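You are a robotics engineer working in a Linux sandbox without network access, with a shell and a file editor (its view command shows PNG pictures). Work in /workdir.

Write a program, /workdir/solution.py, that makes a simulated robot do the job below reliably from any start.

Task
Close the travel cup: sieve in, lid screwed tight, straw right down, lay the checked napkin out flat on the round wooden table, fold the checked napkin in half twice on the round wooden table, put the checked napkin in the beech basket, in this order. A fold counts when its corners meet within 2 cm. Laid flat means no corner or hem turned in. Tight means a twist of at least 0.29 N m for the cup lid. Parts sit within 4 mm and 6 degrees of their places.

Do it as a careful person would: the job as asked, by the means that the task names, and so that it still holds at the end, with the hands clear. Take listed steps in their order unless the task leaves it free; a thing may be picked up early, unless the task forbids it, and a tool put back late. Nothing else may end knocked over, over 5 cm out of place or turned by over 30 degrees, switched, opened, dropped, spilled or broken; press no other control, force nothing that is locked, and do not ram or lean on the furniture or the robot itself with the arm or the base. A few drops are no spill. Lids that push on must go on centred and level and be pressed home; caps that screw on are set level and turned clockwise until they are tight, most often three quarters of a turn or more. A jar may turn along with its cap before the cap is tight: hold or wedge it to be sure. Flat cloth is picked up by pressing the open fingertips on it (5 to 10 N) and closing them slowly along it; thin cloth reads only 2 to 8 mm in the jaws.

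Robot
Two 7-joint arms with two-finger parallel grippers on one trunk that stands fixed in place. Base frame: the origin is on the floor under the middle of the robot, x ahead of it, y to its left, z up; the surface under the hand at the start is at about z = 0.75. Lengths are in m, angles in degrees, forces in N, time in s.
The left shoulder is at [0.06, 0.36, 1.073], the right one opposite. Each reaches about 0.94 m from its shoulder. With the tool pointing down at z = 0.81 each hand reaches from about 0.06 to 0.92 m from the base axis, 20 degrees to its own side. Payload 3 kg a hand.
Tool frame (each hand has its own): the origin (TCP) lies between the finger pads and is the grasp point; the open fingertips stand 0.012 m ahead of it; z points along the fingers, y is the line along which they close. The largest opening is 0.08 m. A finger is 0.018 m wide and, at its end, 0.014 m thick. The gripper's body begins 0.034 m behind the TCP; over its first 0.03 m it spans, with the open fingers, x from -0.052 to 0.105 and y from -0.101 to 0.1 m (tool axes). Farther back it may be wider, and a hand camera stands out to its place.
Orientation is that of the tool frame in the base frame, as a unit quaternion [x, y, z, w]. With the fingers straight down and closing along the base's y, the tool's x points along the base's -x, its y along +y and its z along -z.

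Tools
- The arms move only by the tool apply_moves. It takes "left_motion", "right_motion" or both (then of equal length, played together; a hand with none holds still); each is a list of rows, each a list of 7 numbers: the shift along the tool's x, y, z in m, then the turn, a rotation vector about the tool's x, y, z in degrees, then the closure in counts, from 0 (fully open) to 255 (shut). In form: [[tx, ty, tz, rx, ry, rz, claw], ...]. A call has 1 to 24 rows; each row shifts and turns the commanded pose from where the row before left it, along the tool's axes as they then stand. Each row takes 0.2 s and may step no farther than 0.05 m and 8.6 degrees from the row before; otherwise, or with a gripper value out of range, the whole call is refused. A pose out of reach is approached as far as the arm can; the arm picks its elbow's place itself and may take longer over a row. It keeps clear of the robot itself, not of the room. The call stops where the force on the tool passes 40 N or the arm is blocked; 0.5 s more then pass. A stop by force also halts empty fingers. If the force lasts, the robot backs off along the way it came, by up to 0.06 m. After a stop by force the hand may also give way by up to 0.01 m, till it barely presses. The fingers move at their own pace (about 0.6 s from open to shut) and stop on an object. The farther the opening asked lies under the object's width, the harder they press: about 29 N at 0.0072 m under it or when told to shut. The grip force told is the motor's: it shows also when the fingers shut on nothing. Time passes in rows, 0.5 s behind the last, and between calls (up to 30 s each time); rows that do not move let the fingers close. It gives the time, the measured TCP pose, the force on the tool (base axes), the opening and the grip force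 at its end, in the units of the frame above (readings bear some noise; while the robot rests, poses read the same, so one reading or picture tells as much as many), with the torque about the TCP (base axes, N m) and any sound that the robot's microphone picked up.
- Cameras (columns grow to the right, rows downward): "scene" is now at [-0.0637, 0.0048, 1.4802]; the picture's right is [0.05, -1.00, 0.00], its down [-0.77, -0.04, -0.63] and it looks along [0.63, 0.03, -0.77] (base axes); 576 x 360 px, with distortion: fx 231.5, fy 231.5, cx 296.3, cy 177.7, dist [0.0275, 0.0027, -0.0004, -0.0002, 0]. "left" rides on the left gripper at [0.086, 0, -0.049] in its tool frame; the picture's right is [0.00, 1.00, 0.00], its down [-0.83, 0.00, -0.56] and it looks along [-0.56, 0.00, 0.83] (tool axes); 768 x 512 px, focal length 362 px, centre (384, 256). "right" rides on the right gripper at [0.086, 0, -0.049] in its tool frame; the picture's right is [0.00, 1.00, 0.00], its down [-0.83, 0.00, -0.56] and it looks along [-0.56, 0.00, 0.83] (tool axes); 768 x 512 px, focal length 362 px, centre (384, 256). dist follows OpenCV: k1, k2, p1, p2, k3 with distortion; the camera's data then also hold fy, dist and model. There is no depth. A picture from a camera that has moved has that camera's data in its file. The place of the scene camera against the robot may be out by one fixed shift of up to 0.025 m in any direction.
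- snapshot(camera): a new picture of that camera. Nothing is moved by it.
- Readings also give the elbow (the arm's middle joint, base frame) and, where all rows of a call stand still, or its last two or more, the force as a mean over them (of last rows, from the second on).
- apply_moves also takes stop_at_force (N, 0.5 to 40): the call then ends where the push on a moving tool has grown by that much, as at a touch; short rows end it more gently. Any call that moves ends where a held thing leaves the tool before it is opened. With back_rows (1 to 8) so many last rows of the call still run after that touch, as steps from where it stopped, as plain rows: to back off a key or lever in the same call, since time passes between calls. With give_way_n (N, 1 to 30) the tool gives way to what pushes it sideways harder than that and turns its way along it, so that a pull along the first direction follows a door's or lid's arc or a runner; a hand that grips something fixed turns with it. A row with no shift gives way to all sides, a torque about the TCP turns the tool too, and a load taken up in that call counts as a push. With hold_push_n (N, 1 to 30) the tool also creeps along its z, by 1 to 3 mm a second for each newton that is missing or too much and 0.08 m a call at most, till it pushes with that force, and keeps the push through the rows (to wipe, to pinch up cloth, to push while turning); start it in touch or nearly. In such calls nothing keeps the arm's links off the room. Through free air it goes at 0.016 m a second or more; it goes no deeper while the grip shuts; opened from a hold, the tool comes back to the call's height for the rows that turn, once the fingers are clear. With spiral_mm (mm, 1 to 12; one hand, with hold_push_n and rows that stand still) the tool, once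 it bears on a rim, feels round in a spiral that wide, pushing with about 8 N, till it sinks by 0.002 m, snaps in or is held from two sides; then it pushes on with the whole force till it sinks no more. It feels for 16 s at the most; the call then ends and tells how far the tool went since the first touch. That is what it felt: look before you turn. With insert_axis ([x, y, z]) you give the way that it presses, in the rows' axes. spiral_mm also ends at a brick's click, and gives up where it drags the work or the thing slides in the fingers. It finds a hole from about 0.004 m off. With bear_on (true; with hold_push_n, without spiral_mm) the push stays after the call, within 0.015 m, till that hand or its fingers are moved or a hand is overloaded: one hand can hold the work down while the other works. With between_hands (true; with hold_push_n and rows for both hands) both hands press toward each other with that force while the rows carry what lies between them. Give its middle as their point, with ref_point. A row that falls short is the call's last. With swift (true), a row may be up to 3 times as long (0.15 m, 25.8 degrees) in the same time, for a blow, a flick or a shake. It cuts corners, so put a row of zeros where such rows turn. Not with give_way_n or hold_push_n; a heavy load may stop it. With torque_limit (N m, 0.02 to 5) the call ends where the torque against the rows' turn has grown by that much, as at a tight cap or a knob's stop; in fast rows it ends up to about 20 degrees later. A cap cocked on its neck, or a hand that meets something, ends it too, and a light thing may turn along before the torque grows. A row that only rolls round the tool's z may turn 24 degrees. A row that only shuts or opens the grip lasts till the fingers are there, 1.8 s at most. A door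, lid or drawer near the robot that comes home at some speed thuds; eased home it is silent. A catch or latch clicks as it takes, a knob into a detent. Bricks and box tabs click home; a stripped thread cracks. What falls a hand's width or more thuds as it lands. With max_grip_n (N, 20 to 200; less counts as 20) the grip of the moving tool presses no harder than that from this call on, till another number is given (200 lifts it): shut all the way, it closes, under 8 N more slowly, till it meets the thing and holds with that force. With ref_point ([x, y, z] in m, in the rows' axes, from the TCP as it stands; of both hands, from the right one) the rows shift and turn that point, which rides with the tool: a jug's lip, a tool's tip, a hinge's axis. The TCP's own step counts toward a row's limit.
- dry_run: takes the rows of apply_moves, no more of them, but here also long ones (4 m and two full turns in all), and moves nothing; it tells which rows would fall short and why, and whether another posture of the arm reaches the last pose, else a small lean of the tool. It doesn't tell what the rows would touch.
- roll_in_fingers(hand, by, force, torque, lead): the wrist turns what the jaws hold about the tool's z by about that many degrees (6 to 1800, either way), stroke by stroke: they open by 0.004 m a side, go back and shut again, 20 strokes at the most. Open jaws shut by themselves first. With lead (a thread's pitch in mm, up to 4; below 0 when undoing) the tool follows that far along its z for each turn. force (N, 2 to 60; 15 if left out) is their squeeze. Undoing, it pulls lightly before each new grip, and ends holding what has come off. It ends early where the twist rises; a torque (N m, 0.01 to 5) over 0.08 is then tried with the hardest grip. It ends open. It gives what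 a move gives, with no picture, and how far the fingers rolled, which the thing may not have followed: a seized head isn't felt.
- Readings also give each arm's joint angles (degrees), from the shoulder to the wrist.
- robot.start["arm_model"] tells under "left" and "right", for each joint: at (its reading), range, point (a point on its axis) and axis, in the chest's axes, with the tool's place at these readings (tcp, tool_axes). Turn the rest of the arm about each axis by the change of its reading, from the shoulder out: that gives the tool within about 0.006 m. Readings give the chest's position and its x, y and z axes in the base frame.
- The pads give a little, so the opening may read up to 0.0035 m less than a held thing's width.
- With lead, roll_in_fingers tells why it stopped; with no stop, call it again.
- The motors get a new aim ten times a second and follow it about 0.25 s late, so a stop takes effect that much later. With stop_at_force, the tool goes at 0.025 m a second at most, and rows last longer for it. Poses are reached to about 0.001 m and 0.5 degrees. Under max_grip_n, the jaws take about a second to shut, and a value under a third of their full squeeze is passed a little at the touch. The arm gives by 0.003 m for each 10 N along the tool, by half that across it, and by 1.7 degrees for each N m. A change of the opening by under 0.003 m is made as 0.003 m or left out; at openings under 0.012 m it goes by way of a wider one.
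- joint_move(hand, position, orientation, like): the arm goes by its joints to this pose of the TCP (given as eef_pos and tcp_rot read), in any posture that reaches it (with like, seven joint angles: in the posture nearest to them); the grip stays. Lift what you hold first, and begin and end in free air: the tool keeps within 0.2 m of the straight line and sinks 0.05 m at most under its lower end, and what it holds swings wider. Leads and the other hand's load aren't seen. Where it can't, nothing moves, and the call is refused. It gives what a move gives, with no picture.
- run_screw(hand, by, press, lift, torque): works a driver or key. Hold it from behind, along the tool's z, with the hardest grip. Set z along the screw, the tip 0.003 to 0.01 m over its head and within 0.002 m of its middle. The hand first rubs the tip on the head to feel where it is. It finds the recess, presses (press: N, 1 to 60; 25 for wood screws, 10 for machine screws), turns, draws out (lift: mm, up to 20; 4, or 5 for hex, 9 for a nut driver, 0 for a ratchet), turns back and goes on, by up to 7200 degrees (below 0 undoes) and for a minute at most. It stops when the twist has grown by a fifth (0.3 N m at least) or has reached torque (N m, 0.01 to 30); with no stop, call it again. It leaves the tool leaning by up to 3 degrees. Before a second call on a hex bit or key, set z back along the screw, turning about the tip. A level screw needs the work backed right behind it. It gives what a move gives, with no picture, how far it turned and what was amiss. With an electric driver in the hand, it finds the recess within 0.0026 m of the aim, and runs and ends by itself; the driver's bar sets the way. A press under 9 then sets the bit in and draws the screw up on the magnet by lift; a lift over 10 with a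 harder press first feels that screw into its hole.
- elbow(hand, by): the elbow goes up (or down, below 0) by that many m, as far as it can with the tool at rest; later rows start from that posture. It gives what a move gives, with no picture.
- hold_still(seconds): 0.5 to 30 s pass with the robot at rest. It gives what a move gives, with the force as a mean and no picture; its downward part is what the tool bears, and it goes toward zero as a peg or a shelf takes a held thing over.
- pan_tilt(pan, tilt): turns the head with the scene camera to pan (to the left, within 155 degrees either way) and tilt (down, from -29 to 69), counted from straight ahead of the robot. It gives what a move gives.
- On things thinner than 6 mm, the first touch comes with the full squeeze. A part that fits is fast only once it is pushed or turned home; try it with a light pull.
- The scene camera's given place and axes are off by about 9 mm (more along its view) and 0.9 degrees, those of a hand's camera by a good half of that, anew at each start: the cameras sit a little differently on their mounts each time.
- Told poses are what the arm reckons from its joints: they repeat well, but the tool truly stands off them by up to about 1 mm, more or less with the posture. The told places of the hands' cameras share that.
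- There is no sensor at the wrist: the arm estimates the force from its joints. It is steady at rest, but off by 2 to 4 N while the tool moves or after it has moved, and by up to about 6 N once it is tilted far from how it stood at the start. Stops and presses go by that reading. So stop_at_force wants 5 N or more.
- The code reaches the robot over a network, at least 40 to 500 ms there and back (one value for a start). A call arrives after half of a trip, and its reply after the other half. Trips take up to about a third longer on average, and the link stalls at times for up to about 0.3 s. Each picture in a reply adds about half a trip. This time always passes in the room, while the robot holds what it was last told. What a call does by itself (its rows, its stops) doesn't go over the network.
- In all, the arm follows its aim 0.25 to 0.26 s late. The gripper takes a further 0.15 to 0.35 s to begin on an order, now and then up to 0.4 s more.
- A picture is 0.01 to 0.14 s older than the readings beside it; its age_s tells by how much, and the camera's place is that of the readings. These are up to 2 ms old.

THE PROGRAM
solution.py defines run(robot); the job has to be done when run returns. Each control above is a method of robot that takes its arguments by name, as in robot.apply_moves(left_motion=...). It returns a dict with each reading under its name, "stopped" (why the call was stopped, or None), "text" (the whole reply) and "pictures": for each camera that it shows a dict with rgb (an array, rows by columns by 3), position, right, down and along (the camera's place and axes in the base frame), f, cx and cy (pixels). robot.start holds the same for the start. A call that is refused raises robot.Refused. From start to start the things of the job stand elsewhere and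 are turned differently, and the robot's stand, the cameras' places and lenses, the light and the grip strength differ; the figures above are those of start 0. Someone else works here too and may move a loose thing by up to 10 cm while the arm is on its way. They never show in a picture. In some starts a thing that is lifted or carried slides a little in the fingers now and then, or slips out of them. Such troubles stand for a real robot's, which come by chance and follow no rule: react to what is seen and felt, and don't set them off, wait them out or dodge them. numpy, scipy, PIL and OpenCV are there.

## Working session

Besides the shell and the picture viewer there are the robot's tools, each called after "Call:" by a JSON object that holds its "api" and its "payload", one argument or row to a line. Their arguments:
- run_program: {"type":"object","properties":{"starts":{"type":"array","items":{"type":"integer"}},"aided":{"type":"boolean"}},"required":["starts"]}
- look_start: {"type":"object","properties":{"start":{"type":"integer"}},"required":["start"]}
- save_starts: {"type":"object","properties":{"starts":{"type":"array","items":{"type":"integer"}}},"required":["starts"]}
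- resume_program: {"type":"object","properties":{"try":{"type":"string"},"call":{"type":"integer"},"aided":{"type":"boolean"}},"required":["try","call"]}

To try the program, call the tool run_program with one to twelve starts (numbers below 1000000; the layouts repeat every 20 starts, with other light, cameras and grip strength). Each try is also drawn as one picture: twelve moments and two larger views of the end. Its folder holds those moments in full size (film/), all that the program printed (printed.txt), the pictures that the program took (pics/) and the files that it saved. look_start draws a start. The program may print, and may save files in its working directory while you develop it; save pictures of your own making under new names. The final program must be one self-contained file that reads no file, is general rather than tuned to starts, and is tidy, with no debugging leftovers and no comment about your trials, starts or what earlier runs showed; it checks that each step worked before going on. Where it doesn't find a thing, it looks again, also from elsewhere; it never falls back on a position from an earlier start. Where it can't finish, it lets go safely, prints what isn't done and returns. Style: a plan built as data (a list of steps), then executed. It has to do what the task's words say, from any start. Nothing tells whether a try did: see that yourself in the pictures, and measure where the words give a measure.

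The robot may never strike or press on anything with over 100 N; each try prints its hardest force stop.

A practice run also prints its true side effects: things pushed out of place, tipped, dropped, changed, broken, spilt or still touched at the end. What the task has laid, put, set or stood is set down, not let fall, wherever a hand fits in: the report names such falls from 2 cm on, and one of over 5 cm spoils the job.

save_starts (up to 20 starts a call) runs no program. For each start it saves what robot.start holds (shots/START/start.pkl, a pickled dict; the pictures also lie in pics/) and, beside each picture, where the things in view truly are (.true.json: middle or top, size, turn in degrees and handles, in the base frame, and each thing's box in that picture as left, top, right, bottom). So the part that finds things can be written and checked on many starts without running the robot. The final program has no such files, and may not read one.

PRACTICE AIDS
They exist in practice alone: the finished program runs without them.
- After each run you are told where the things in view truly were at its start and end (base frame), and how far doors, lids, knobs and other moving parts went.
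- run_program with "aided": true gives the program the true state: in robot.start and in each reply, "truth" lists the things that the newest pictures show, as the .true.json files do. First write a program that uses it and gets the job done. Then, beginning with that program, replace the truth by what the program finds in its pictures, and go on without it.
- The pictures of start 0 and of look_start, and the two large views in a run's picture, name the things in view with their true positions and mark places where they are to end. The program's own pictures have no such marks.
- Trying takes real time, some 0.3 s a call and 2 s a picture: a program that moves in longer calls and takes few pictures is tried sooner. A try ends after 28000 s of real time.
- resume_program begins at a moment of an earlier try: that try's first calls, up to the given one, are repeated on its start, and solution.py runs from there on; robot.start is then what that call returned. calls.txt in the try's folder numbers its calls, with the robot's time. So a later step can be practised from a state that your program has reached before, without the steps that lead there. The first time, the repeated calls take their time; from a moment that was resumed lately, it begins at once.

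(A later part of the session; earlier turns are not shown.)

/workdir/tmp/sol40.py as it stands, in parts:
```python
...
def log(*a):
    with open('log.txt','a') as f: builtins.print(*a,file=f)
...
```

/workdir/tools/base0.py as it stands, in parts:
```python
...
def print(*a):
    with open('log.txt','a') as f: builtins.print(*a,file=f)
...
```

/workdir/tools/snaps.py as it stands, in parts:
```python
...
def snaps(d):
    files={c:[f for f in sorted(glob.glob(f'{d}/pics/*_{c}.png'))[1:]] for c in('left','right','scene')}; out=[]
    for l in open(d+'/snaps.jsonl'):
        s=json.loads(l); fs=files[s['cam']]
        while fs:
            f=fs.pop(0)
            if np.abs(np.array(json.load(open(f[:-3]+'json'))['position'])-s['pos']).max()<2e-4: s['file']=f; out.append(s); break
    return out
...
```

```bash
cd /workdir; cat > tmp/moves.py <<'E'
import sys,glob,json; import numpy as np
for d in sorted(glob.glob(f'/workdir/runs/{sys.argv[1]}_start*')):
    S=[json.loads(l) for l in open(d+'/snaps.jsonl')]; last={}
    for s in S:
        for x in s.get('truth',[]):
            nm=x['name'].split()[-1]
            if nm not in('lid','sieve','straw','cup','basket','tray') or 'centre' not in x: continue
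            c=np.array(x['centre']); key=x['name']
            if key in last and abs(c[2]-last[key][0][2])<.002 and np.linalg.norm(c-last[key][0])>.0045 and not(nm in('lid','sieve') and c[2]>.8) and not(nm=='straw' and c[2]>.85): print(d[18:],last[key][1],'-',s.get('call'),s['tag'][:30],nm,np.round(1000*(c-last[key][0]))[:2].astype(int).tolist())
            last[key]=(c,s.get('call'))
E
python3 tmp/moves.py 040; grep -h 'stopped in\|reach' runs/040_start*/log.txt | grep -v 'SAY\|Failed' | sed 's/^#[0-9]* t[0-9]* //; s/ [lr]\[.*stopped in row [0-9]*//; s/(the readings.*//; s/<_run_code.*main//' | grep -v 'PIC\|File\|self\.' | cut -c1-130 | sed 's/[0-9.]\+ N.*//; s/line.*//' | sort | uniq -c | sort -rn | head -30
```

```text
start2 203 - 216 look<pinch_midline<fold_once cup [-16, -1]
start2 203 - 216 look<pinch_midline<fold_once sieve [-20, -9]
start2 203 - 216 look<pinch_midline<fold_once straw [-22, -13]
start2 203 - 216 look<pinch_midline<fold_once lid [-19, -4]
start2 203 - 216 look<pinch_midline<fold_once tray [-26, -8]
start2 218 - 231 look<pinch_midline<fold_once straw [-6, -4]
start2 233 - 246 look<pinch_midline<fold_once tray [-5, 0]
start2 248 - 256 gathered<ga<<genexpr> cup [9, 1]
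start2 248 - 256 gathered<ga<<genexpr> sieve [10, 3]
start2 248 - 256 gathered<ga<<genexpr> straw [10, 5]
start2 248 - 256 gathered<ga<<genexpr> lid [8, 1]
start2 248 - 256 gathered<ga<<genexpr> tray [12, 2]
start4 72 - 80 hover<pick<seat cup [-12, -16]
start4 165 - 237 is_lid_tight<_run_code<_run_mo cup [13, 15]
start4 382 - 395 look<pinch_midline<fold_once basket [-9, -1]
start4 412 - 426 look<strip_hems<even_out basket [2, -9]
start5 59 - 67 hover<pick<seat cup [-28, 7]
start5 94 - 168 is_lid_tight<_run_code<_run_mo cup [-26, 17]
start5 94 - 168 is_lid_tight<_run_code<_run_mo straw [-19, -1]
start5 94 - 168 is_lid_tight<_run_code<_run_mo tray [-23, 3]
start5 317 - 327 gathered<ga<<genexpr> basket [5, -2]
start8 59 - 67 hover<pick<seat cup [29, -17]
start8 98 - 166 is_lid_tight<_run_code<_run_mo cup [-28, 17]
     24 lower<seat<_run_code (right hand): the force on the tool changed by as much as was asked
     21 screw_lid (right hand): the torque grew by the amount asked
      7 lower<insert_straw<_run_code (right hand): the force on the tool changed by as much as was asked
      6 land<take_up<pinch_mid
      5 unroll<fold_twice<_run_code (right hand): the force on the tool passed its limit at 
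      5 land<draw_top<even_out (right hand): the force on the tool passed its limit at 
      2 take_up<pinch_mid
      2 draw_top<even_out<fold_twice (right hand): the held thing left the tool
      1 travel<look<strip_hems r[484,-186,810] F[-2,-2,1] T-0.18 w0.0167 g0 q[-70,-91,98,138,96,84,-42]  right hand out of reach, approach
      1 travel<look<draw_within_reach r[605,-368,1091] F[-1,-2,0] T-0.01 w0.0777 g0 q[-18,15,19,94,-4,96,3] 
      1 travel<look<draw_within_reach r[605,-367,1090] F[0,0,0] T0.03 w0.0799 g0 q[-4,38,6,59,-3,108,1] 
      1 travel<look<draw_within_reach r[604,-368,1091] F[0,-1,-2] T0.02 w0.0779 g0 q[-5,25,0,79,-2,100,-4] 
      1 travel<look<draw_within_reach r[573,-368,1142] F[0,-1,-2] T0.07 w0.0779 g0 q[-5,18,0,81,-2,104,-5] 
      1 travel<look<draw_within_reach r[572,-368,1141] F[1,0,0] T-0.11 w0.0799 g0 q[-5,30,6,64,-3,110,1] 
      1 travel<look<draw_within_reach r[564,-372,1141] F[0,-1,-2] T-0.02 w0.0777 g0 q[-19,6,19,98,-2,100,0] 
      1 slide<draw_within_reach<fold_once r[369,-369,764] F[4,1,8] T-0.12 w0.0799 g0 q[-5,21,2,152,-6,7,3] 
      1 slide<draw_within_reach<fold_once r[367,-369,820] F[0,0,1] T0.03 w0.0799 g0 q[-8,9,6,154,-2,16,0] 
      1 slide<draw_within_reach<fold_once r[365,-368,764] F[2,0,7] T0.09 w0.0779 g0 q[-9,17,0,160,2,2,-11] 
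      1 slide<draw_within_reach<fold_once r[363,-368,818] F[0,-1,-2] T-0.13 w0.0779 g0 q[-8,4,-1,163,0,13,-9] 
      1 slide<draw_within_reach<fold_once r[352,-374,763] F[5,-2,11] T-0.15 w0.0777 g0 q[-2,14,-5,171,-15,-5,8] 
      1 slide<draw_within_reach<fold_once r[351,-375,820] F[1,-2,-1] T-0.1 w0.0777 g0 q[-21,-4,20,173,6,13,-7] 
      1 let_go l[400,44,999] F[0,1,2] T-0.26 w0.0495 g0 q[16,-10,27,140,6,49,-52] r[484,-186,811] F[0,-2,0] T-0.09 w0.0488 g0 q[-70,-90,98
      1 let_go (right hand): the force on the tool changed by as much as was asked
      1 let_go (left hand): the force on the tool changed by as much as was asked
      1 land<slide<glide r[472,-330,765] F[0,-2,1] T0.15 w0.08 g0 q[-153,-22,164,149,32,11,-209]  right hand out of reach, approached as f
      1 land<slide<glide r[458,-379,764] F[0,-2,5] T-0.17 w0.08 g0 q[-159,-21,164,152,36,10,-209]  right hand out of reach, approached as 
      1 land<slide<glide r[441,-366,766] F[0,0,0] T0.14 w0.08 g0 q[-156,-20,164,154,37,8,-209]  right hand out of reach, approached as far
      1 land<slide<draw_within_reach r[416,-374,767] F[0,-3,1] T0.0 w0.0777 g0 q[-9,16,4,161,-13,3,7] 
      1 land<slide<draw_within_reach r[415,-374,763] F[1,0,2] T-0.03 w0.0777 g0 q[-8,17,2,161,-14,2,8] 
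      1 land<slide<draw_within_reach r[404,-368,763] F[-6,-2,22] T0.03 w0.0779 g0 q[-8,20,0,154,2,6,-10] 
```

```bash
cd /workdir; L(){ grep -v '^  ' runs/040_start$1/log.txt | sed 's/<_run_code.*main//; s/<_run_code[<_a-z]*//' | awk -v a=$2 -v b=$3 '/^#/{n=substr($1,2)+0} n>=a&&n<=b' | cut -c1-${4:-230}; }; echo start2; L 2 203 216 | sed 's/ q\[[-0-9,]*\]//g'; echo start5;  L 5 59 69| sed 's/ q\[[-0-9,]*\]//g'; L 5 160 168 | sed 's/ q\[[-0-9,]*\]//g'; cat > tools/L.sh <<'E'
#!/bin/bash
# L.sh RUN start from to [width] [q]
grep -v '^  ' /workdir/runs/$1_start$2/log.txt | sed 's/<_run_code.*main//; s/<_run_code[<_a-z]*//' | awk -v a=$3 -v b=$4 '/^#/{n=substr($1,2)+0} n>=a&&n<=b' | if [ -n "$6" ]; then cat; else sed 's/ q\[[-0-9,]*\]//g'; fi | cut -c1-${5:-200}
E
chmod +x tools/L.sh
```

```text
start2
#203 PIC right look<pinch_midline<fold_once [[697,-197,751],[690,-527,751],[369,-515,751],[396,-190,751]] 0.93 0.765
TRY 9 0.07 20 0.93
#204 t443 travel<land<take_up r[533,-517,836] F[0,0,0] T-0.12 w0.0707 g0 
#205 t446 travel<land<take_up l[553,-196,834] F[1,-1,-2] T-0.12 w0.071 g0 
#206 t448 land<take_up<pinch_midline l[554,-198,773] F[1,4,11] T0.1 w0.0707 g0 r[533,-517,768] F[1,1,-1] T-0.03 w0.0707 g0 
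#207 t450 land<take_up<pinch_midline l[554,-198,774] F[3,2,9] T0.1 w0.0707 g0 r[534,-517,764] F[0,1,9] T0.12 w0.0698 g0 
#208 t455 take_up<pinch_midline<fold_once l[554,-198,774] F[0,2,19] T-0.21 w0.0 g23 r[533,-518,763] F[-1,0,22] T-0.2 w0.0022 g22 
#209 t456 take_up<pinch_midline<fold_once l[553,-197,774] F[2,0,3] T-0.15 w0.0 g24 r[532,-517,776] F[2,-1,0] T-0.06 w0.0022 g36 
#210 t457 spread<take_up<pinch_midline l[553,-197,774] F[0,2,10] T-0.14 w0.0 g24 r[532,-517,770] F[0,0,0] T-0.07 w0.0022 g36 
#211 t472 spread<take_up<pinch_midline l[554,-197,774] F[6,-1,6] T-0.07 w0.0694 g0 r[533,-518,764] F[0,0,8] T-0.19 w0.0698 g0 
#212 t473 spread<take_up<pinch_midline l[553,-195,817] F[1,-1,-1] T-0.1 w0.0698 g0 r[532,-517,819] F[0,0,-2] T-0.18 w0.0698 g0 
#213 t475 lift_off<pinch_midline<fold_once l[526,-167,956] F[1,0,-1] T-0.05 w0.0698 g0 r[504,-545,960] F[0,0,-1] T-0.08 w0.0698 g0 
#214 t477 travel<keep_left_clear<look l[398,44,1000] F[0,0,-1] T-0.12 w0.0787 g0 
#215 t481 travel<look<pinch_midline r[606,-365,1090] F[2,0,0] T-0.19 w0.08 g0 
#216 PIC right look<pinch_midline<fold_once [[703,-210,751],[664,-538,751],[372,-520,751],[394,-196,751]] 0.91 0.767
start5
#59 PIC right hold_cup<make_room<pick cup[611,-140,814] sieve[612,-141,869] straw[711,-56,849] lid[611,-54,774]
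#60 t107 shift_cup<make_room<pick l[640,-158,830] F[1,-2,4] T0.18 w0.052 g44 
#61 t108 leave_cup<make_room<pick l[640,-158,830] F[0,-3,4] T0.22 w0.0799 g0 
#62 t110 leave_cup<make_room<pick l[562,-143,830] F[2,-2,2] T0.03 w0.0799 g0 
#63 t111 leave_cup<make_room<pick l[502,-133,934] F[1,-3,3] T0.2 w0.0799 g0 
#64 t117 park_left<make_room<pick l[486,131,1026] F[-1,-4,0] T0.23 w0.0799 g0 
#65 t120 park_left<make_room<pick l[371,351,1079] F[-1,1,1] T-0.02 w0.0799 g0 
#66 t125 travel<hover<pick r[611,-53,960] F[1,0,0] T0.03 w0.0799 g0 
#67 PIC right hover<pick<seat cup[583,-133,814] sieve[584,-133,869] straw[709,-56,849] lid[609,-54,774]
#68 t130 travel<pick<seat r[609,-54,809] F[-1,0,0] T0.0 w0.0799 g0 
#69 PIC right expect<pick<seat cup[583,-133,814] sieve[584,-133,869] straw[709,-56,849] lid[609,-54,774]
#160 t271 tighten<screw_lid r[583,-134,888] F[1,-1,0] T0.61 w0.0602 g43 
#161 t273 tighten<screw_lid r[583,-134,888] F[0,-1,-1] T0.6 w0.0602 g43 
#162 t274 screw_lid r[583,-134,888] F[0,0,-1] T0.08 w0.0799 g0 
#163 t275 screw_lid r[583,-134,980] F[2,0,-1] T0.07 w0.0799 g0 
#164 t277 shift_cup<screw_lid l[556,-115,820] F[1,-2,5] T0.26 w0.0517 g42 
#165 t279 leave_cup<screw_lid l[556,-115,820] F[1,-2,3] T0.26 w0.0799 g0 
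#166 t280 leave_cup<screw_lid l[478,-100,819] F[1,-2,3] T0.19 w0.0799 g0 
#167 t282 leave_cup<screw_lid l[419,-91,936] F[1,-2,2] T0.05 w0.0799 g0 
#168 PIC right is_lid_tight cup[558,-116,814] sieve[558,-116,869] straw[690,-58,849] lid[558,-116,883]
SAY twist 0.5
STEP put the straw right down 168
```

```bash
cd /workdir; tools/L.sh 040 4 80 135 150 | grep -v 'travel<' | head -70; echo; grep -B12 -m1 'SAY Could not put the straw' runs/040_start1/log.txt | grep '^#' | sed 's/ q\[[-0-9,]*\]//g' | cut -c1-200
```

```text
#80 PIC right hover<pick<seat cup[599,-157,814] sieve[708,-143,773] straw[711,-56,849] lid[611,-54,774]
#82 PIC right expect<pick<seat cup[599,-157,814] sieve[708,-143,773] straw[711,-56,849] lid[611,-54,774]
#83 t191 pick<seat r[708,-144,797] F[1,0,0] T-0.01 w0.07 g0 
#84 PIC right expect<pick<seat cup[599,-157,814] sieve[708,-143,773] straw[711,-56,849] lid[611,-54,774]
#85 t194 pick<seat r[708,-144,797] F[1,1,0] T0.06 w0.0448 g19 
#86 t196 pick<seat r[708,-144,841] F[0,0,-1] T0.0 w0.0444 g18 
#87 t198 seat r[552,-119,1000] F[0,0,-1] T-0.02 w0.0441 g17 
#88 PIC right seat cup[599,-157,814] sieve[552,-119,977] straw[711,-56,849] lid[611,-54,774]
#89 t201 seat r[599,-154,928] F[1,0,0] T0.0 w0.0441 g17 
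#90 t203 lower<seat r[599,-154,916] F[0,0,-1] T0.04 w0.0441 g17 stopped in row 3 (right hand): the force on the tool changed by as much as was asked
#91 t205 seat r[553,-116,1000] F[0,0,-1] T0.05 w0.0441 g17 
#92 PIC right seat cup[600,-157,814] sieve[553,-116,977]t5 straw[711,-56,849] lid[611,-54,774]
#93 t207 seat r[553,-117,1000] F[0,0,0] T0.04 w0.0441 g18 
#94 t209 seat r[553,-117,1000] F[1,0,0] T0.04 w0.0441 g17 
#95 PIC right seat cup[600,-157,814] sieve[553,-118,977] straw[711,-56,849] lid[611,-54,774]
#96 t212 seat r[600,-154,926] F[0,0,0] T0.01 w0.0441 g17 
#97 t213 lower<seat r[600,-153,916] F[-1,1,1] T-0.01 w0.0441 g16 stopped in row 3 (right hand): the force on the tool changed by as much as was asked
#98 t216 seat r[554,-117,999] F[0,0,-1] T-0.06 w0.0441 g18 
#99 PIC right seat cup[599,-158,814] sieve[554,-118,977]t2 straw[711,-56,849] lid[611,-54,774]
#100 t218 seat r[600,-156,927] F[0,-1,0] T0.14 w0.0441 g17 
#101 t220 lower<seat r[600,-156,911] F[0,0,-2] T0.05 w0.0441 g17 stopped in row 3 (right hand): the force on the tool changed by as much as was asked
#102 t223 seat r[554,-117,1000] F[0,1,-1] T-0.07 w0.0441 g17 
#103 PIC right seat cup[599,-158,814] sieve[552,-118,978]t6 straw[711,-56,849] lid[611,-54,774]
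#104 t225 seat r[554,-117,1000] F[1,0,0] T-0.09 w0.0441 g17 
#105 t226 seat r[554,-117,1000] F[1,0,0] T-0.08 w0.0441 g17 
#106 PIC right seat cup[599,-158,814] sieve[555,-119,978] straw[711,-56,849] lid[611,-54,774]
#107 t229 seat r[600,-155,927] F[0,-1,0] T0.05 w0.0441 g17 
#108 t231 lower<seat r[601,-154,915] F[-1,1,0] T0.0 w0.0441 g17 stopped in row 2 (right hand): the force on the tool changed by as much as was asked
#109 t233 seat r[553,-117,1000] F[0,-1,-1] T-0.02 w0.0441 g17 
#110 PIC right seat cup[599,-158,814] sieve[554,-119,978] straw[711,-56,849] lid[611,-54,774]
#111 t236 seat r[598,-154,927] F[0,0,-1] T0.04 w0.0441 g17 
#112 t237 lower<seat r[599,-153,916] F[0,0,0] T-0.05 w0.0441 g16 stopped in row 2 (right hand): the force on the tool changed by as much as was asked
#113 t240 seat r[553,-117,1000] F[0,-1,-2] T0.06 w0.0441 g17 
#114 PIC right seat cup[599,-158,814] sieve[554,-119,978] straw[711,-56,849] lid[611,-54,774]
#115 t242 seat r[598,-156,927] F[1,0,-1] T0.04 w0.0441 g17 
#116 t244 lower<seat r[598,-156,912] F[1,0,-1] T-0.01 w0.0441 g17 stopped in row 3 (right hand): the force on the tool changed by as much as was asked
Traceback (most recent call last):
<run_path>.Failed: the sieve does not go onto the cup

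SAY Could not put the sieve in: the sieve does not go onto the cup
#117 t247 let_go r[708,-143,847] F[0,0,0] T-0.01 w0.0441 g17 
#118 t250 let_go r[707,-143,799] F[0,0,0] T-0.02 w0.0441 g17 stopped in row 2 (right hand): the force on the tool changed by as much as was asked
#119 t253 let_go r[708,-143,980] F[0,0,-1] T-0.08 w0.0801 g0 
STEP put the sieve in 119
#121 PIC right hover<pick<seat cup[600,-158,814] sieve[702,-139,773] straw[711,-56,849] lid[611,-54,774]
#123 PIC right expect<pick<seat cup[600,-158,814] sieve[702,-139,773] straw[711,-56,849] lid[611,-54,774]
#124 t264 pick<seat r[701,-139,795] F[0,1,0] T0.05 w0.0689 g0 
#125 PIC right expect<pick<seat cup[600,-158,814] sieve[702,-139,773] straw[711,-56,849] lid[611,-54,774]
#126 t267 pick<seat r[701,-139,795] F[0,1,0] T0.06 w0.0448 g19 
#127 t269 pick<seat r[701,-139,840] F[0,0,-1] T0.02 w0.0444 g18 
#128 t272 seat r[632,-109,999] F[0,0,-1] T0.04 w0.0444 g18 
#129 PIC right seat cup[600,-158,814] sieve[632,-108,977] straw[711,-56,849] lid[611,-54,774]
#130 t274 seat r[598,-158,925] F[-1,0,-1] T0.06 w0.0444 g18 
#131 t277 lower<seat r[599,-158,891] F[-1,-1,0] T-0.05 w0.0444 g18 stopped in row 5 (right hand): the force on the tool changed by as much as was aske
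#132 t278 release<seat r[599,-158,891] F[-1,-1,0] T-0.04 w0.0696 g0 
#133 t280 release<seat r[599,-159,970] F[1,0,-1] T0.08 w0.0696 g0 
#134 PIC right is_seated cup[599,-158,814] sieve[599,-157,869] straw[711,-56,849] lid[611,-54,774]
STEP set the lid on 134
```

```bash
cd /workdir; ls; wc -l src/*.py; cat tools/build.sh
```

```text
__pycache__
pics
runs
shots
solution.py
src
start0
tmp
tools
    87 src/a_head.py
   265 src/b_vision.py
    59 src/c_things.py
   143 src/d_napkin.py
   218 src/e_arms.py
   139 src/f_scene.py
   311 src/g_cup.py
   665 src/h_cloth.py
    53 src/y_plan.py
    69 src/z_practice.py
  2009 total
#!/bin/bash
# build.sh [experiment file] : solution.py from src parts (+ practice wrapper and experiment)
cd /workdir
if [ -n "$1" ]; then cat src/[a-y]_*.py src/z_practice.py $1 > solution.py; else cat src/[a-y]_*.py > solution.py; fi
python3 -m py_compile solution.py && wc -l solution.py
```

```bash
cd /workdir; cat src/a_head.py src/e_arms.py
```

```text
"""Close the travel cup, then flatten, fold and stow the checked napkin.

Lengths are in metres, angles in degrees, forces in newtons, places in the base frame.
"""
import itertools
import re
from collections import Counter, namedtuple
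from contextlib import suppress
from functools import partial

import cv2
import numpy as np
from scipy import ndimage
from scipy.optimize import differential_evolution, least_squares
from scipy.sparse import coo_matrix
from scipy.sparse.csgraph import connected_components
from scipy.spatial.transform import Rotation

TABLE = 0.75
UP = np.array([0.0, 0.0, 1.0])
HANDS = ("left", "right")
SIDE = {"left": 1, "right": -1}


class Failed(Exception):
    """A step did not come out as it should."""


# ---------------------------------------------------------------- geometry

def unit(azimuth):
    return np.array([np.cos(np.radians(azimuth)), np.sin(np.radians(azimuth)), 0.0])


def heading(vector):
    return np.degrees(np.arctan2(vector[1], vector[0]))


def wrap(angle, middle=0.0, period=360.0):
    return (angle - middle + period / 2) % period - period / 2 + middle


def at(point, z=0.0):
    """The point at another height."""
    return np.array([point[0], point[1], z])


def length(vector):
    return np.linalg.norm(vector, axis=-1)


def normed(vector):
    return vector / np.maximum(length(vector), 1e-12)[..., None]


def box_distance(beyond):
    """The signed distance from a box, given how far a point lies beyond its faces along each axis."""
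    return length(np.maximum(beyond, 0)) + np.minimum(beyond.max(-1), 0)


def circles(*rings, count=48):
    """Points on level circles about the z axis, each given as (radius, height)."""
    return np.array([radius * unit(a) + z * UP for radius, z in rings for a in np.arange(count) * 360 / count])


def rectangle(long, wide, rounding):
    """Points on the corners of a level, rounded rectangle."""
    arc = circles((rounding, 0.0), count=16)
    shifts = [(x * (long / 2 - rounding), y * (wide / 2 - rounding), 0) for x in (-1, 1) for y in (-1, 1)]
    return np.vstack([arc + shift for shift in shifts])


def placed(points, pose):
    """The points of a body at a pose: a shift and a rotation vector in degrees."""
    return Rotation.from_rotvec(pose[3:], degrees=True).apply(points) + pose[:3]


def hull(points, flat, count):
    """Evenly spread points and outward normals of the convex outline of `flat`, the 2-d image of `points`."""
    order = cv2.convexHull(flat.astype(np.float32), returnPoints=False)[:, 0]
    order = np.r_[order, order[0]]
    sides = np.diff(flat[order], axis=0)
    run = np.r_[0, np.cumsum(length(sides))]
    marks = (np.arange(count) + 0.5) / count * run[-1]
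    normals = normed(sides[np.searchsorted(run, marks) - 1] @ [[0, -1], [1, 0]])
    return np.stack([np.interp(marks, run, column) for column in points[order].T], 1), normals


# ---------------------------------------------------------------- the arms
#
# A waypoint is a dict. "to" and "z" give the grasp point and "by" shifts it; "azimuth" is the direction in which
# the hand's camera stands out and "turn" changes it; "lean" is the level vector, in degrees, toward which the
# fingers lean from straight down; "jaws" is the opening; "rows" is the least number of rows to take.

SHOULDER = {"left": np.array([0.06, 0.36, 1.073]), "right": np.array([0.06, -0.36, 1.073])}
MID_AZIMUTH = {"left": 100.0, "right": 240.0}
CAMERA_PLACE, CAMERA_TILT = np.array([0.086, 0.0, -0.049]), 34.2
OPEN, LEVEL = 0.08, np.zeros(3)
LEANS = sorted(range(-35, 66), key=abs)
PARK = {"left": dict(to=(0.42, 0.30, 1.08), azimuth=110, lean=LEVEL, jaws=OPEN),
        "right": dict(to=(0.50, -0.55, 1.08), azimuth=200, lean=LEVEL, jaws=OPEN)}
# Joint angles of the right arm: its elbow up as usual, out of the left arm's way, and inward for work at the table's edge.
ELBOW_UP, ELBOW_OUT = [0, 0, 0, 135, 0, 55, -90], [-85, 40, 55, 145, -80, 40, -41]
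ELBOW_IN = [5, 20, -50, 148, 90, 65, -72]


def tool_axes(azimuth, lean):
    upright = np.stack([unit(azimuth), unit(azimuth - 90), -UP], 1)
    return cv2.Rodrigues(np.radians([lean[1], -lean[0], 0.0]))[0] @ upright


def hand_boxes(jaws):
    """The hand as boxes in the tool's axes, each with its least and greatest x, y and z; the last four are fingers."""
    y = jaws / 2
    return np.array([[-.031, .031, -.102, .102, -.11, -.034], [-.053, 0, -.019, .019, -.085, -.043],
                     [.068, .106, -.016, .016, -.075, -.034], [0, .08, -.008, .008, -.10, -.05],
                     [-.046, .046, -.02, .02, -.3, -.1], [-.036, .036, -.036, .036, -.3, -.1],
                     [-.02, .02, -.046, .046, -.3, -.1],
                     [-.01, .01, y, y + .015, -.01, .012], [-.012, .012, y, y + .026, -.034, -.008],
                     [-.01, .01, -y - .015, -y, -.01, .012], [-.012, .012, -y - .026, -y, -.034, -.008]])


def clearance(points, pose):
    """How near the hand at a full waypoint comes to any of the points, up to 3 cm; below zero inside it."""
    local = (points - pose["to"]) @ tool_axes(pose["azimuth"], pose["lean"])
    local = local[((local > (-0.085, -0.135, -0.33)) & (local < (0.14, 0.135, 0.045))).all(1), None]
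    boxes = hand_boxes(pose.get("jaws", OPEN))
    return box_distance(np.maximum(boxes[:, 0::2] - local, local - boxes[:, 1::2])).min(initial=0.03)


def spare_reach(hand, pose):
    """How far the wrist at a full waypoint stays from the far and the near end of the arm's reach."""
    fingers = tool_axes(pose["azimuth"], pose["lean"])[:, 2]
    wrist = pose["to"] - 0.207 * fingers - SHOULDER[hand]
    along = wrist @ fingers
    stretch = np.hypot(along, np.sqrt(max(wrist @ wrist - along ** 2, 0)) - 0.088)
    return min(0.719 - stretch, stretch - 0.215)


def reaching(hand, place, azimuth, toward=None, spare=0.008, lean=LEVEL):
    """The waypoint at a place with the least further lean, along `toward`, that leaves the arm reach to spare."""
    toward = normed(at(place - SHOULDER[hand])) if toward is None else toward
    best = (-np.inf, None)
    for angle in LEANS:
        pose = dict(to=place, azimuth=azimuth, lean=lean + angle * toward)
        best = max(best, (spare_reach(hand, pose), pose), key=lambda pair: pair[0])
        if best[0] >= spare:
            break
    return best[1]


def within_reach(hand, pose):
    """The waypoint, shifted level toward or away from the shoulder if the arm would not get there."""
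    outward = normed(at(pose["to"] - SHOULDER[hand]))
    poses = [dict(pose, to=pose["to"] + 0.01 * shift * outward) for shift in sorted(range(-30, 20), key=abs)]
    return next((shifted for shifted in poses if spare_reach(hand, shifted) > 0.02), pose)


def looking_at(target, distance, azimuth, lean=0.0, above=12.0):
    """The waypoint from which the hand's camera sees the target that many degrees above its picture's middle."""
    angle = np.radians(CAMERA_TILT - above)
    sight = CAMERA_PLACE + distance * np.array([-np.sin(angle), 0, np.cos(angle)])
    lean = lean * unit(azimuth)
    return dict(to=target - tool_axes(azimuth, lean) @ sight, azimuth=azimuth, lean=lean)


class Arms:
    """Leads the hands through waypoints and keeps track of what they were last told."""

    def __init__(self, robot):
        self.robot, self.state = robot, robot.start
        self.aim = {hand: self.measured(hand) for hand in HANDS}

    def place(self, hand):
        return np.array(self.state[hand + "_eef_pos"])

    def axes(self, hand):
        return Rotation.from_quat(self.state[hand + "_tcp_rot"]).as_matrix()

    def width(self, hand):
        return self.state[hand + "_width"]

    def measured(self, hand):
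        """The hand's state as a vector: place, azimuth, lean and opening."""
        camera, _, fingers = self.axes(hand).T
        lean = normed(fingers[:2]) * np.degrees(np.arctan2(length(fingers[:2]), -fingers[2]))
        azimuth = heading(Rotation.from_rotvec([-lean[1], lean[0], 0], degrees=True).apply(camera))
        return np.r_[self.place(hand), wrap(azimuth, MID_AZIMUTH[hand]), lean, self.width(hand)]

    def bodies(self, hand):
        """The corners of the hand's boxes, where they now are."""
        corners = [list(itertools.product(*box.reshape(3, 2))) for box in hand_boxes(self.width(hand))]
        return self.place(hand) + np.array(corners) @ self.axes(hand).T

    @staticmethod
    def waypoint(aim):
        return dict(to=aim[:3], azimuth=aim[3], lean=at(aim[4:6]), jaws=aim[6])

    @staticmethod
    def advanced(hand, before, way):
        """The aim at a waypoint; the hand leans further where the arm would not get there otherwise."""
        aim = before.copy()
        to = way.get("to", ())
        aim[:len(to)] = to
        aim[2] = way.get("z", aim[2])
        aim[:3] += way.get("by", 0)
        aim[3] = wrap(way.get("azimuth", aim[3]), MID_AZIMUTH[hand]) + way.get("turn", 0)
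        aim[4:6] = way.get("lean", aim[4:6])[:2]
        aim[6] = way.get("jaws", aim[6])
        if length((aim - before)[:3]) > 0.005:
            aim[4:6] = reaching(hand, aim[:3], aim[3], spare=0.001, lean=at(aim[4:6]))["lean"][:2]
        return aim

    def paths(self, ways, step=0.04, turn=8):
        """The aims, row by row, that take the hands through their waypoints together."""
        paths = {hand: [self.aim[hand]] for hand in ways}
        for stage in itertools.zip_longest(*ways.values(), fillvalue={}):
            goals = [self.advanced(hand, paths[hand][-1], way) for hand, way in zip(ways, stage)]
            changes = np.array([goal - paths[hand][-1] for hand, goal in zip(ways, goals)])
            rows = max(max(way.get("rows", 1) for way in stage), length(changes[:, :3]).max() / step,
                       (np.abs(changes[:, 3]) + length(changes[:, 4:6])).max() / turn)
            for hand, goal in zip(ways, goals):
                paths[hand] += list(np.linspace(paths[hand][-1], goal, int(np.ceil(rows - 1e-6)) + 1)[1:])
        return paths

    @staticmethod
    def row(before, after):
        axes = tool_axes(before[3], before[4:6])
        turn = Rotation.from_matrix(axes.T @ tool_axes(after[3], after[4:6])).as_rotvec(degrees=True)
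        return np.r_[axes.T @ (after - before)[:3], turn].tolist() + [round(255 * (1 - np.clip(after[6] / OPEN, 0, 1)))]

    def aim_after(self, hand, path, push):
        """What the hand is told once a call along this path has ended."""
        now, stop, aim = self.measured(hand), self.state["stopped"], path[-1].copy()
        if stop:
            row = re.search(r"row (\d+)", stop)
            last = min(int(row.group(1)), len(path) - 1) if row else len(path) - 1
            aim, step = path[last].copy(), path[last] - path[last - 1]
            if "row's line" in stop and step[:3].any():
                aim[:6] += step[:6] * ((now - aim)[:3] @ step[:3]) / (step[:3] @ step[:3])
            else:
                aim[:6] = now[:6]
        elif push:
            fingers = tool_axes(aim[3], aim[4:6])[:, 2]
            aim[:3] += fingers * ((now - aim)[:3] @ fingers + 0.0003 * push)
        elif length(self.state[hand + "_force"]) < 8:
            for part, tolerance in ((slice(0, 3), 0.0016), (slice(3, 6), 1.0)):
                if np.abs(now - aim)[part].max() > tolerance:
                    aim[part] = now[part]
        return aim

    def feel(self, ways, step=0.04, turn=8, **options):
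        """Move the hands, each through its list of waypoints; returns why they were stopped, or None."""
        return self.follow(self.paths(ways, step, turn), **options)

    def follow(self, paths, **options):
        for first in range(0, max(map(len, paths.values())) - 1, 24):
            parts = {hand: path[first:first + 25] for hand, path in paths.items()}
            motions = {hand + "_motion": list(map(self.row, part, part[1:])) for hand, part in parts.items()}
            self.state = self.robot.apply_moves(**motions, **options)
            for hand, part in parts.items():
                self.aim[hand] = self.aim_after(hand, part, options.get("hold_push_n"))
            if self.state["stopped"]:
                return self.state["stopped"]
        return None

    def press(self, ways, push, step=0.04, turn=8, **options):
        """As `feel`, bearing down with that force all the way, and going on from wherever a jolt ends the move."""
        paths, weights = self.paths(ways, step, turn), np.array([1, 1, 0, 0.002, 0.002, 0.002, 1])
        for _ in range(5):
            if not self.follow(paths, hold_push_n=push, **options):
                return
            done = min(length((np.array(path[:-1]) - self.aim[hand]) * weights).argmin() for hand, path in paths.items())
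            for hand, path in paths.items():
                rise = (self.aim[hand] - path[done]) * (weights == 0)
                paths[hand] = [self.aim[hand]] + [aim + rise for aim in path[done + 1:]]
        raise Failed("the fingers keep catching on the cloth")

    def move(self, ways, step=0.04, turn=8, **options):
        """As `feel`, for moves that have to arrive."""
        goals = {hand: path[-1] for hand, path in self.paths(ways, step, turn).items()}
        stop = self.feel(ways, step, turn, **options)
        if stop:
            raise Failed("a move was stopped: " + stop.split(";")[0])
        for hand, goal in goals.items():
            if length((self.place(hand) - goal[:3])[:2 if "hold_push_n" in options else 3]) > 0.012:
                raise Failed(f"the {hand} hand fell short of its place")

    def swing(self, hand, like, waypoint=None):
        """Bring an arm into the posture nearest to these joint angles, with its hand at a waypoint or where it is."""
        aim = self.aim[hand] = self.advanced(hand, self.aim[hand], waypoint or {})
        orientation = Rotation.from_matrix(tool_axes(aim[3], aim[4:6])).as_quat()
        try:
            self.state = self.robot.joint_move(hand=hand, position=aim[:3].tolist(), orientation=orientation.tolist(),
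                                               like=like)
        finally:
            aim[:6] = self.measured(hand)[:6]

    def go(self, hand, *way, **options):
        self.move({hand: way}, **options)

    def each(self, hands, *way, **options):
        """Move several hands through the same waypoints."""
        self.move({hand: way for hand in hands}, **options)
```

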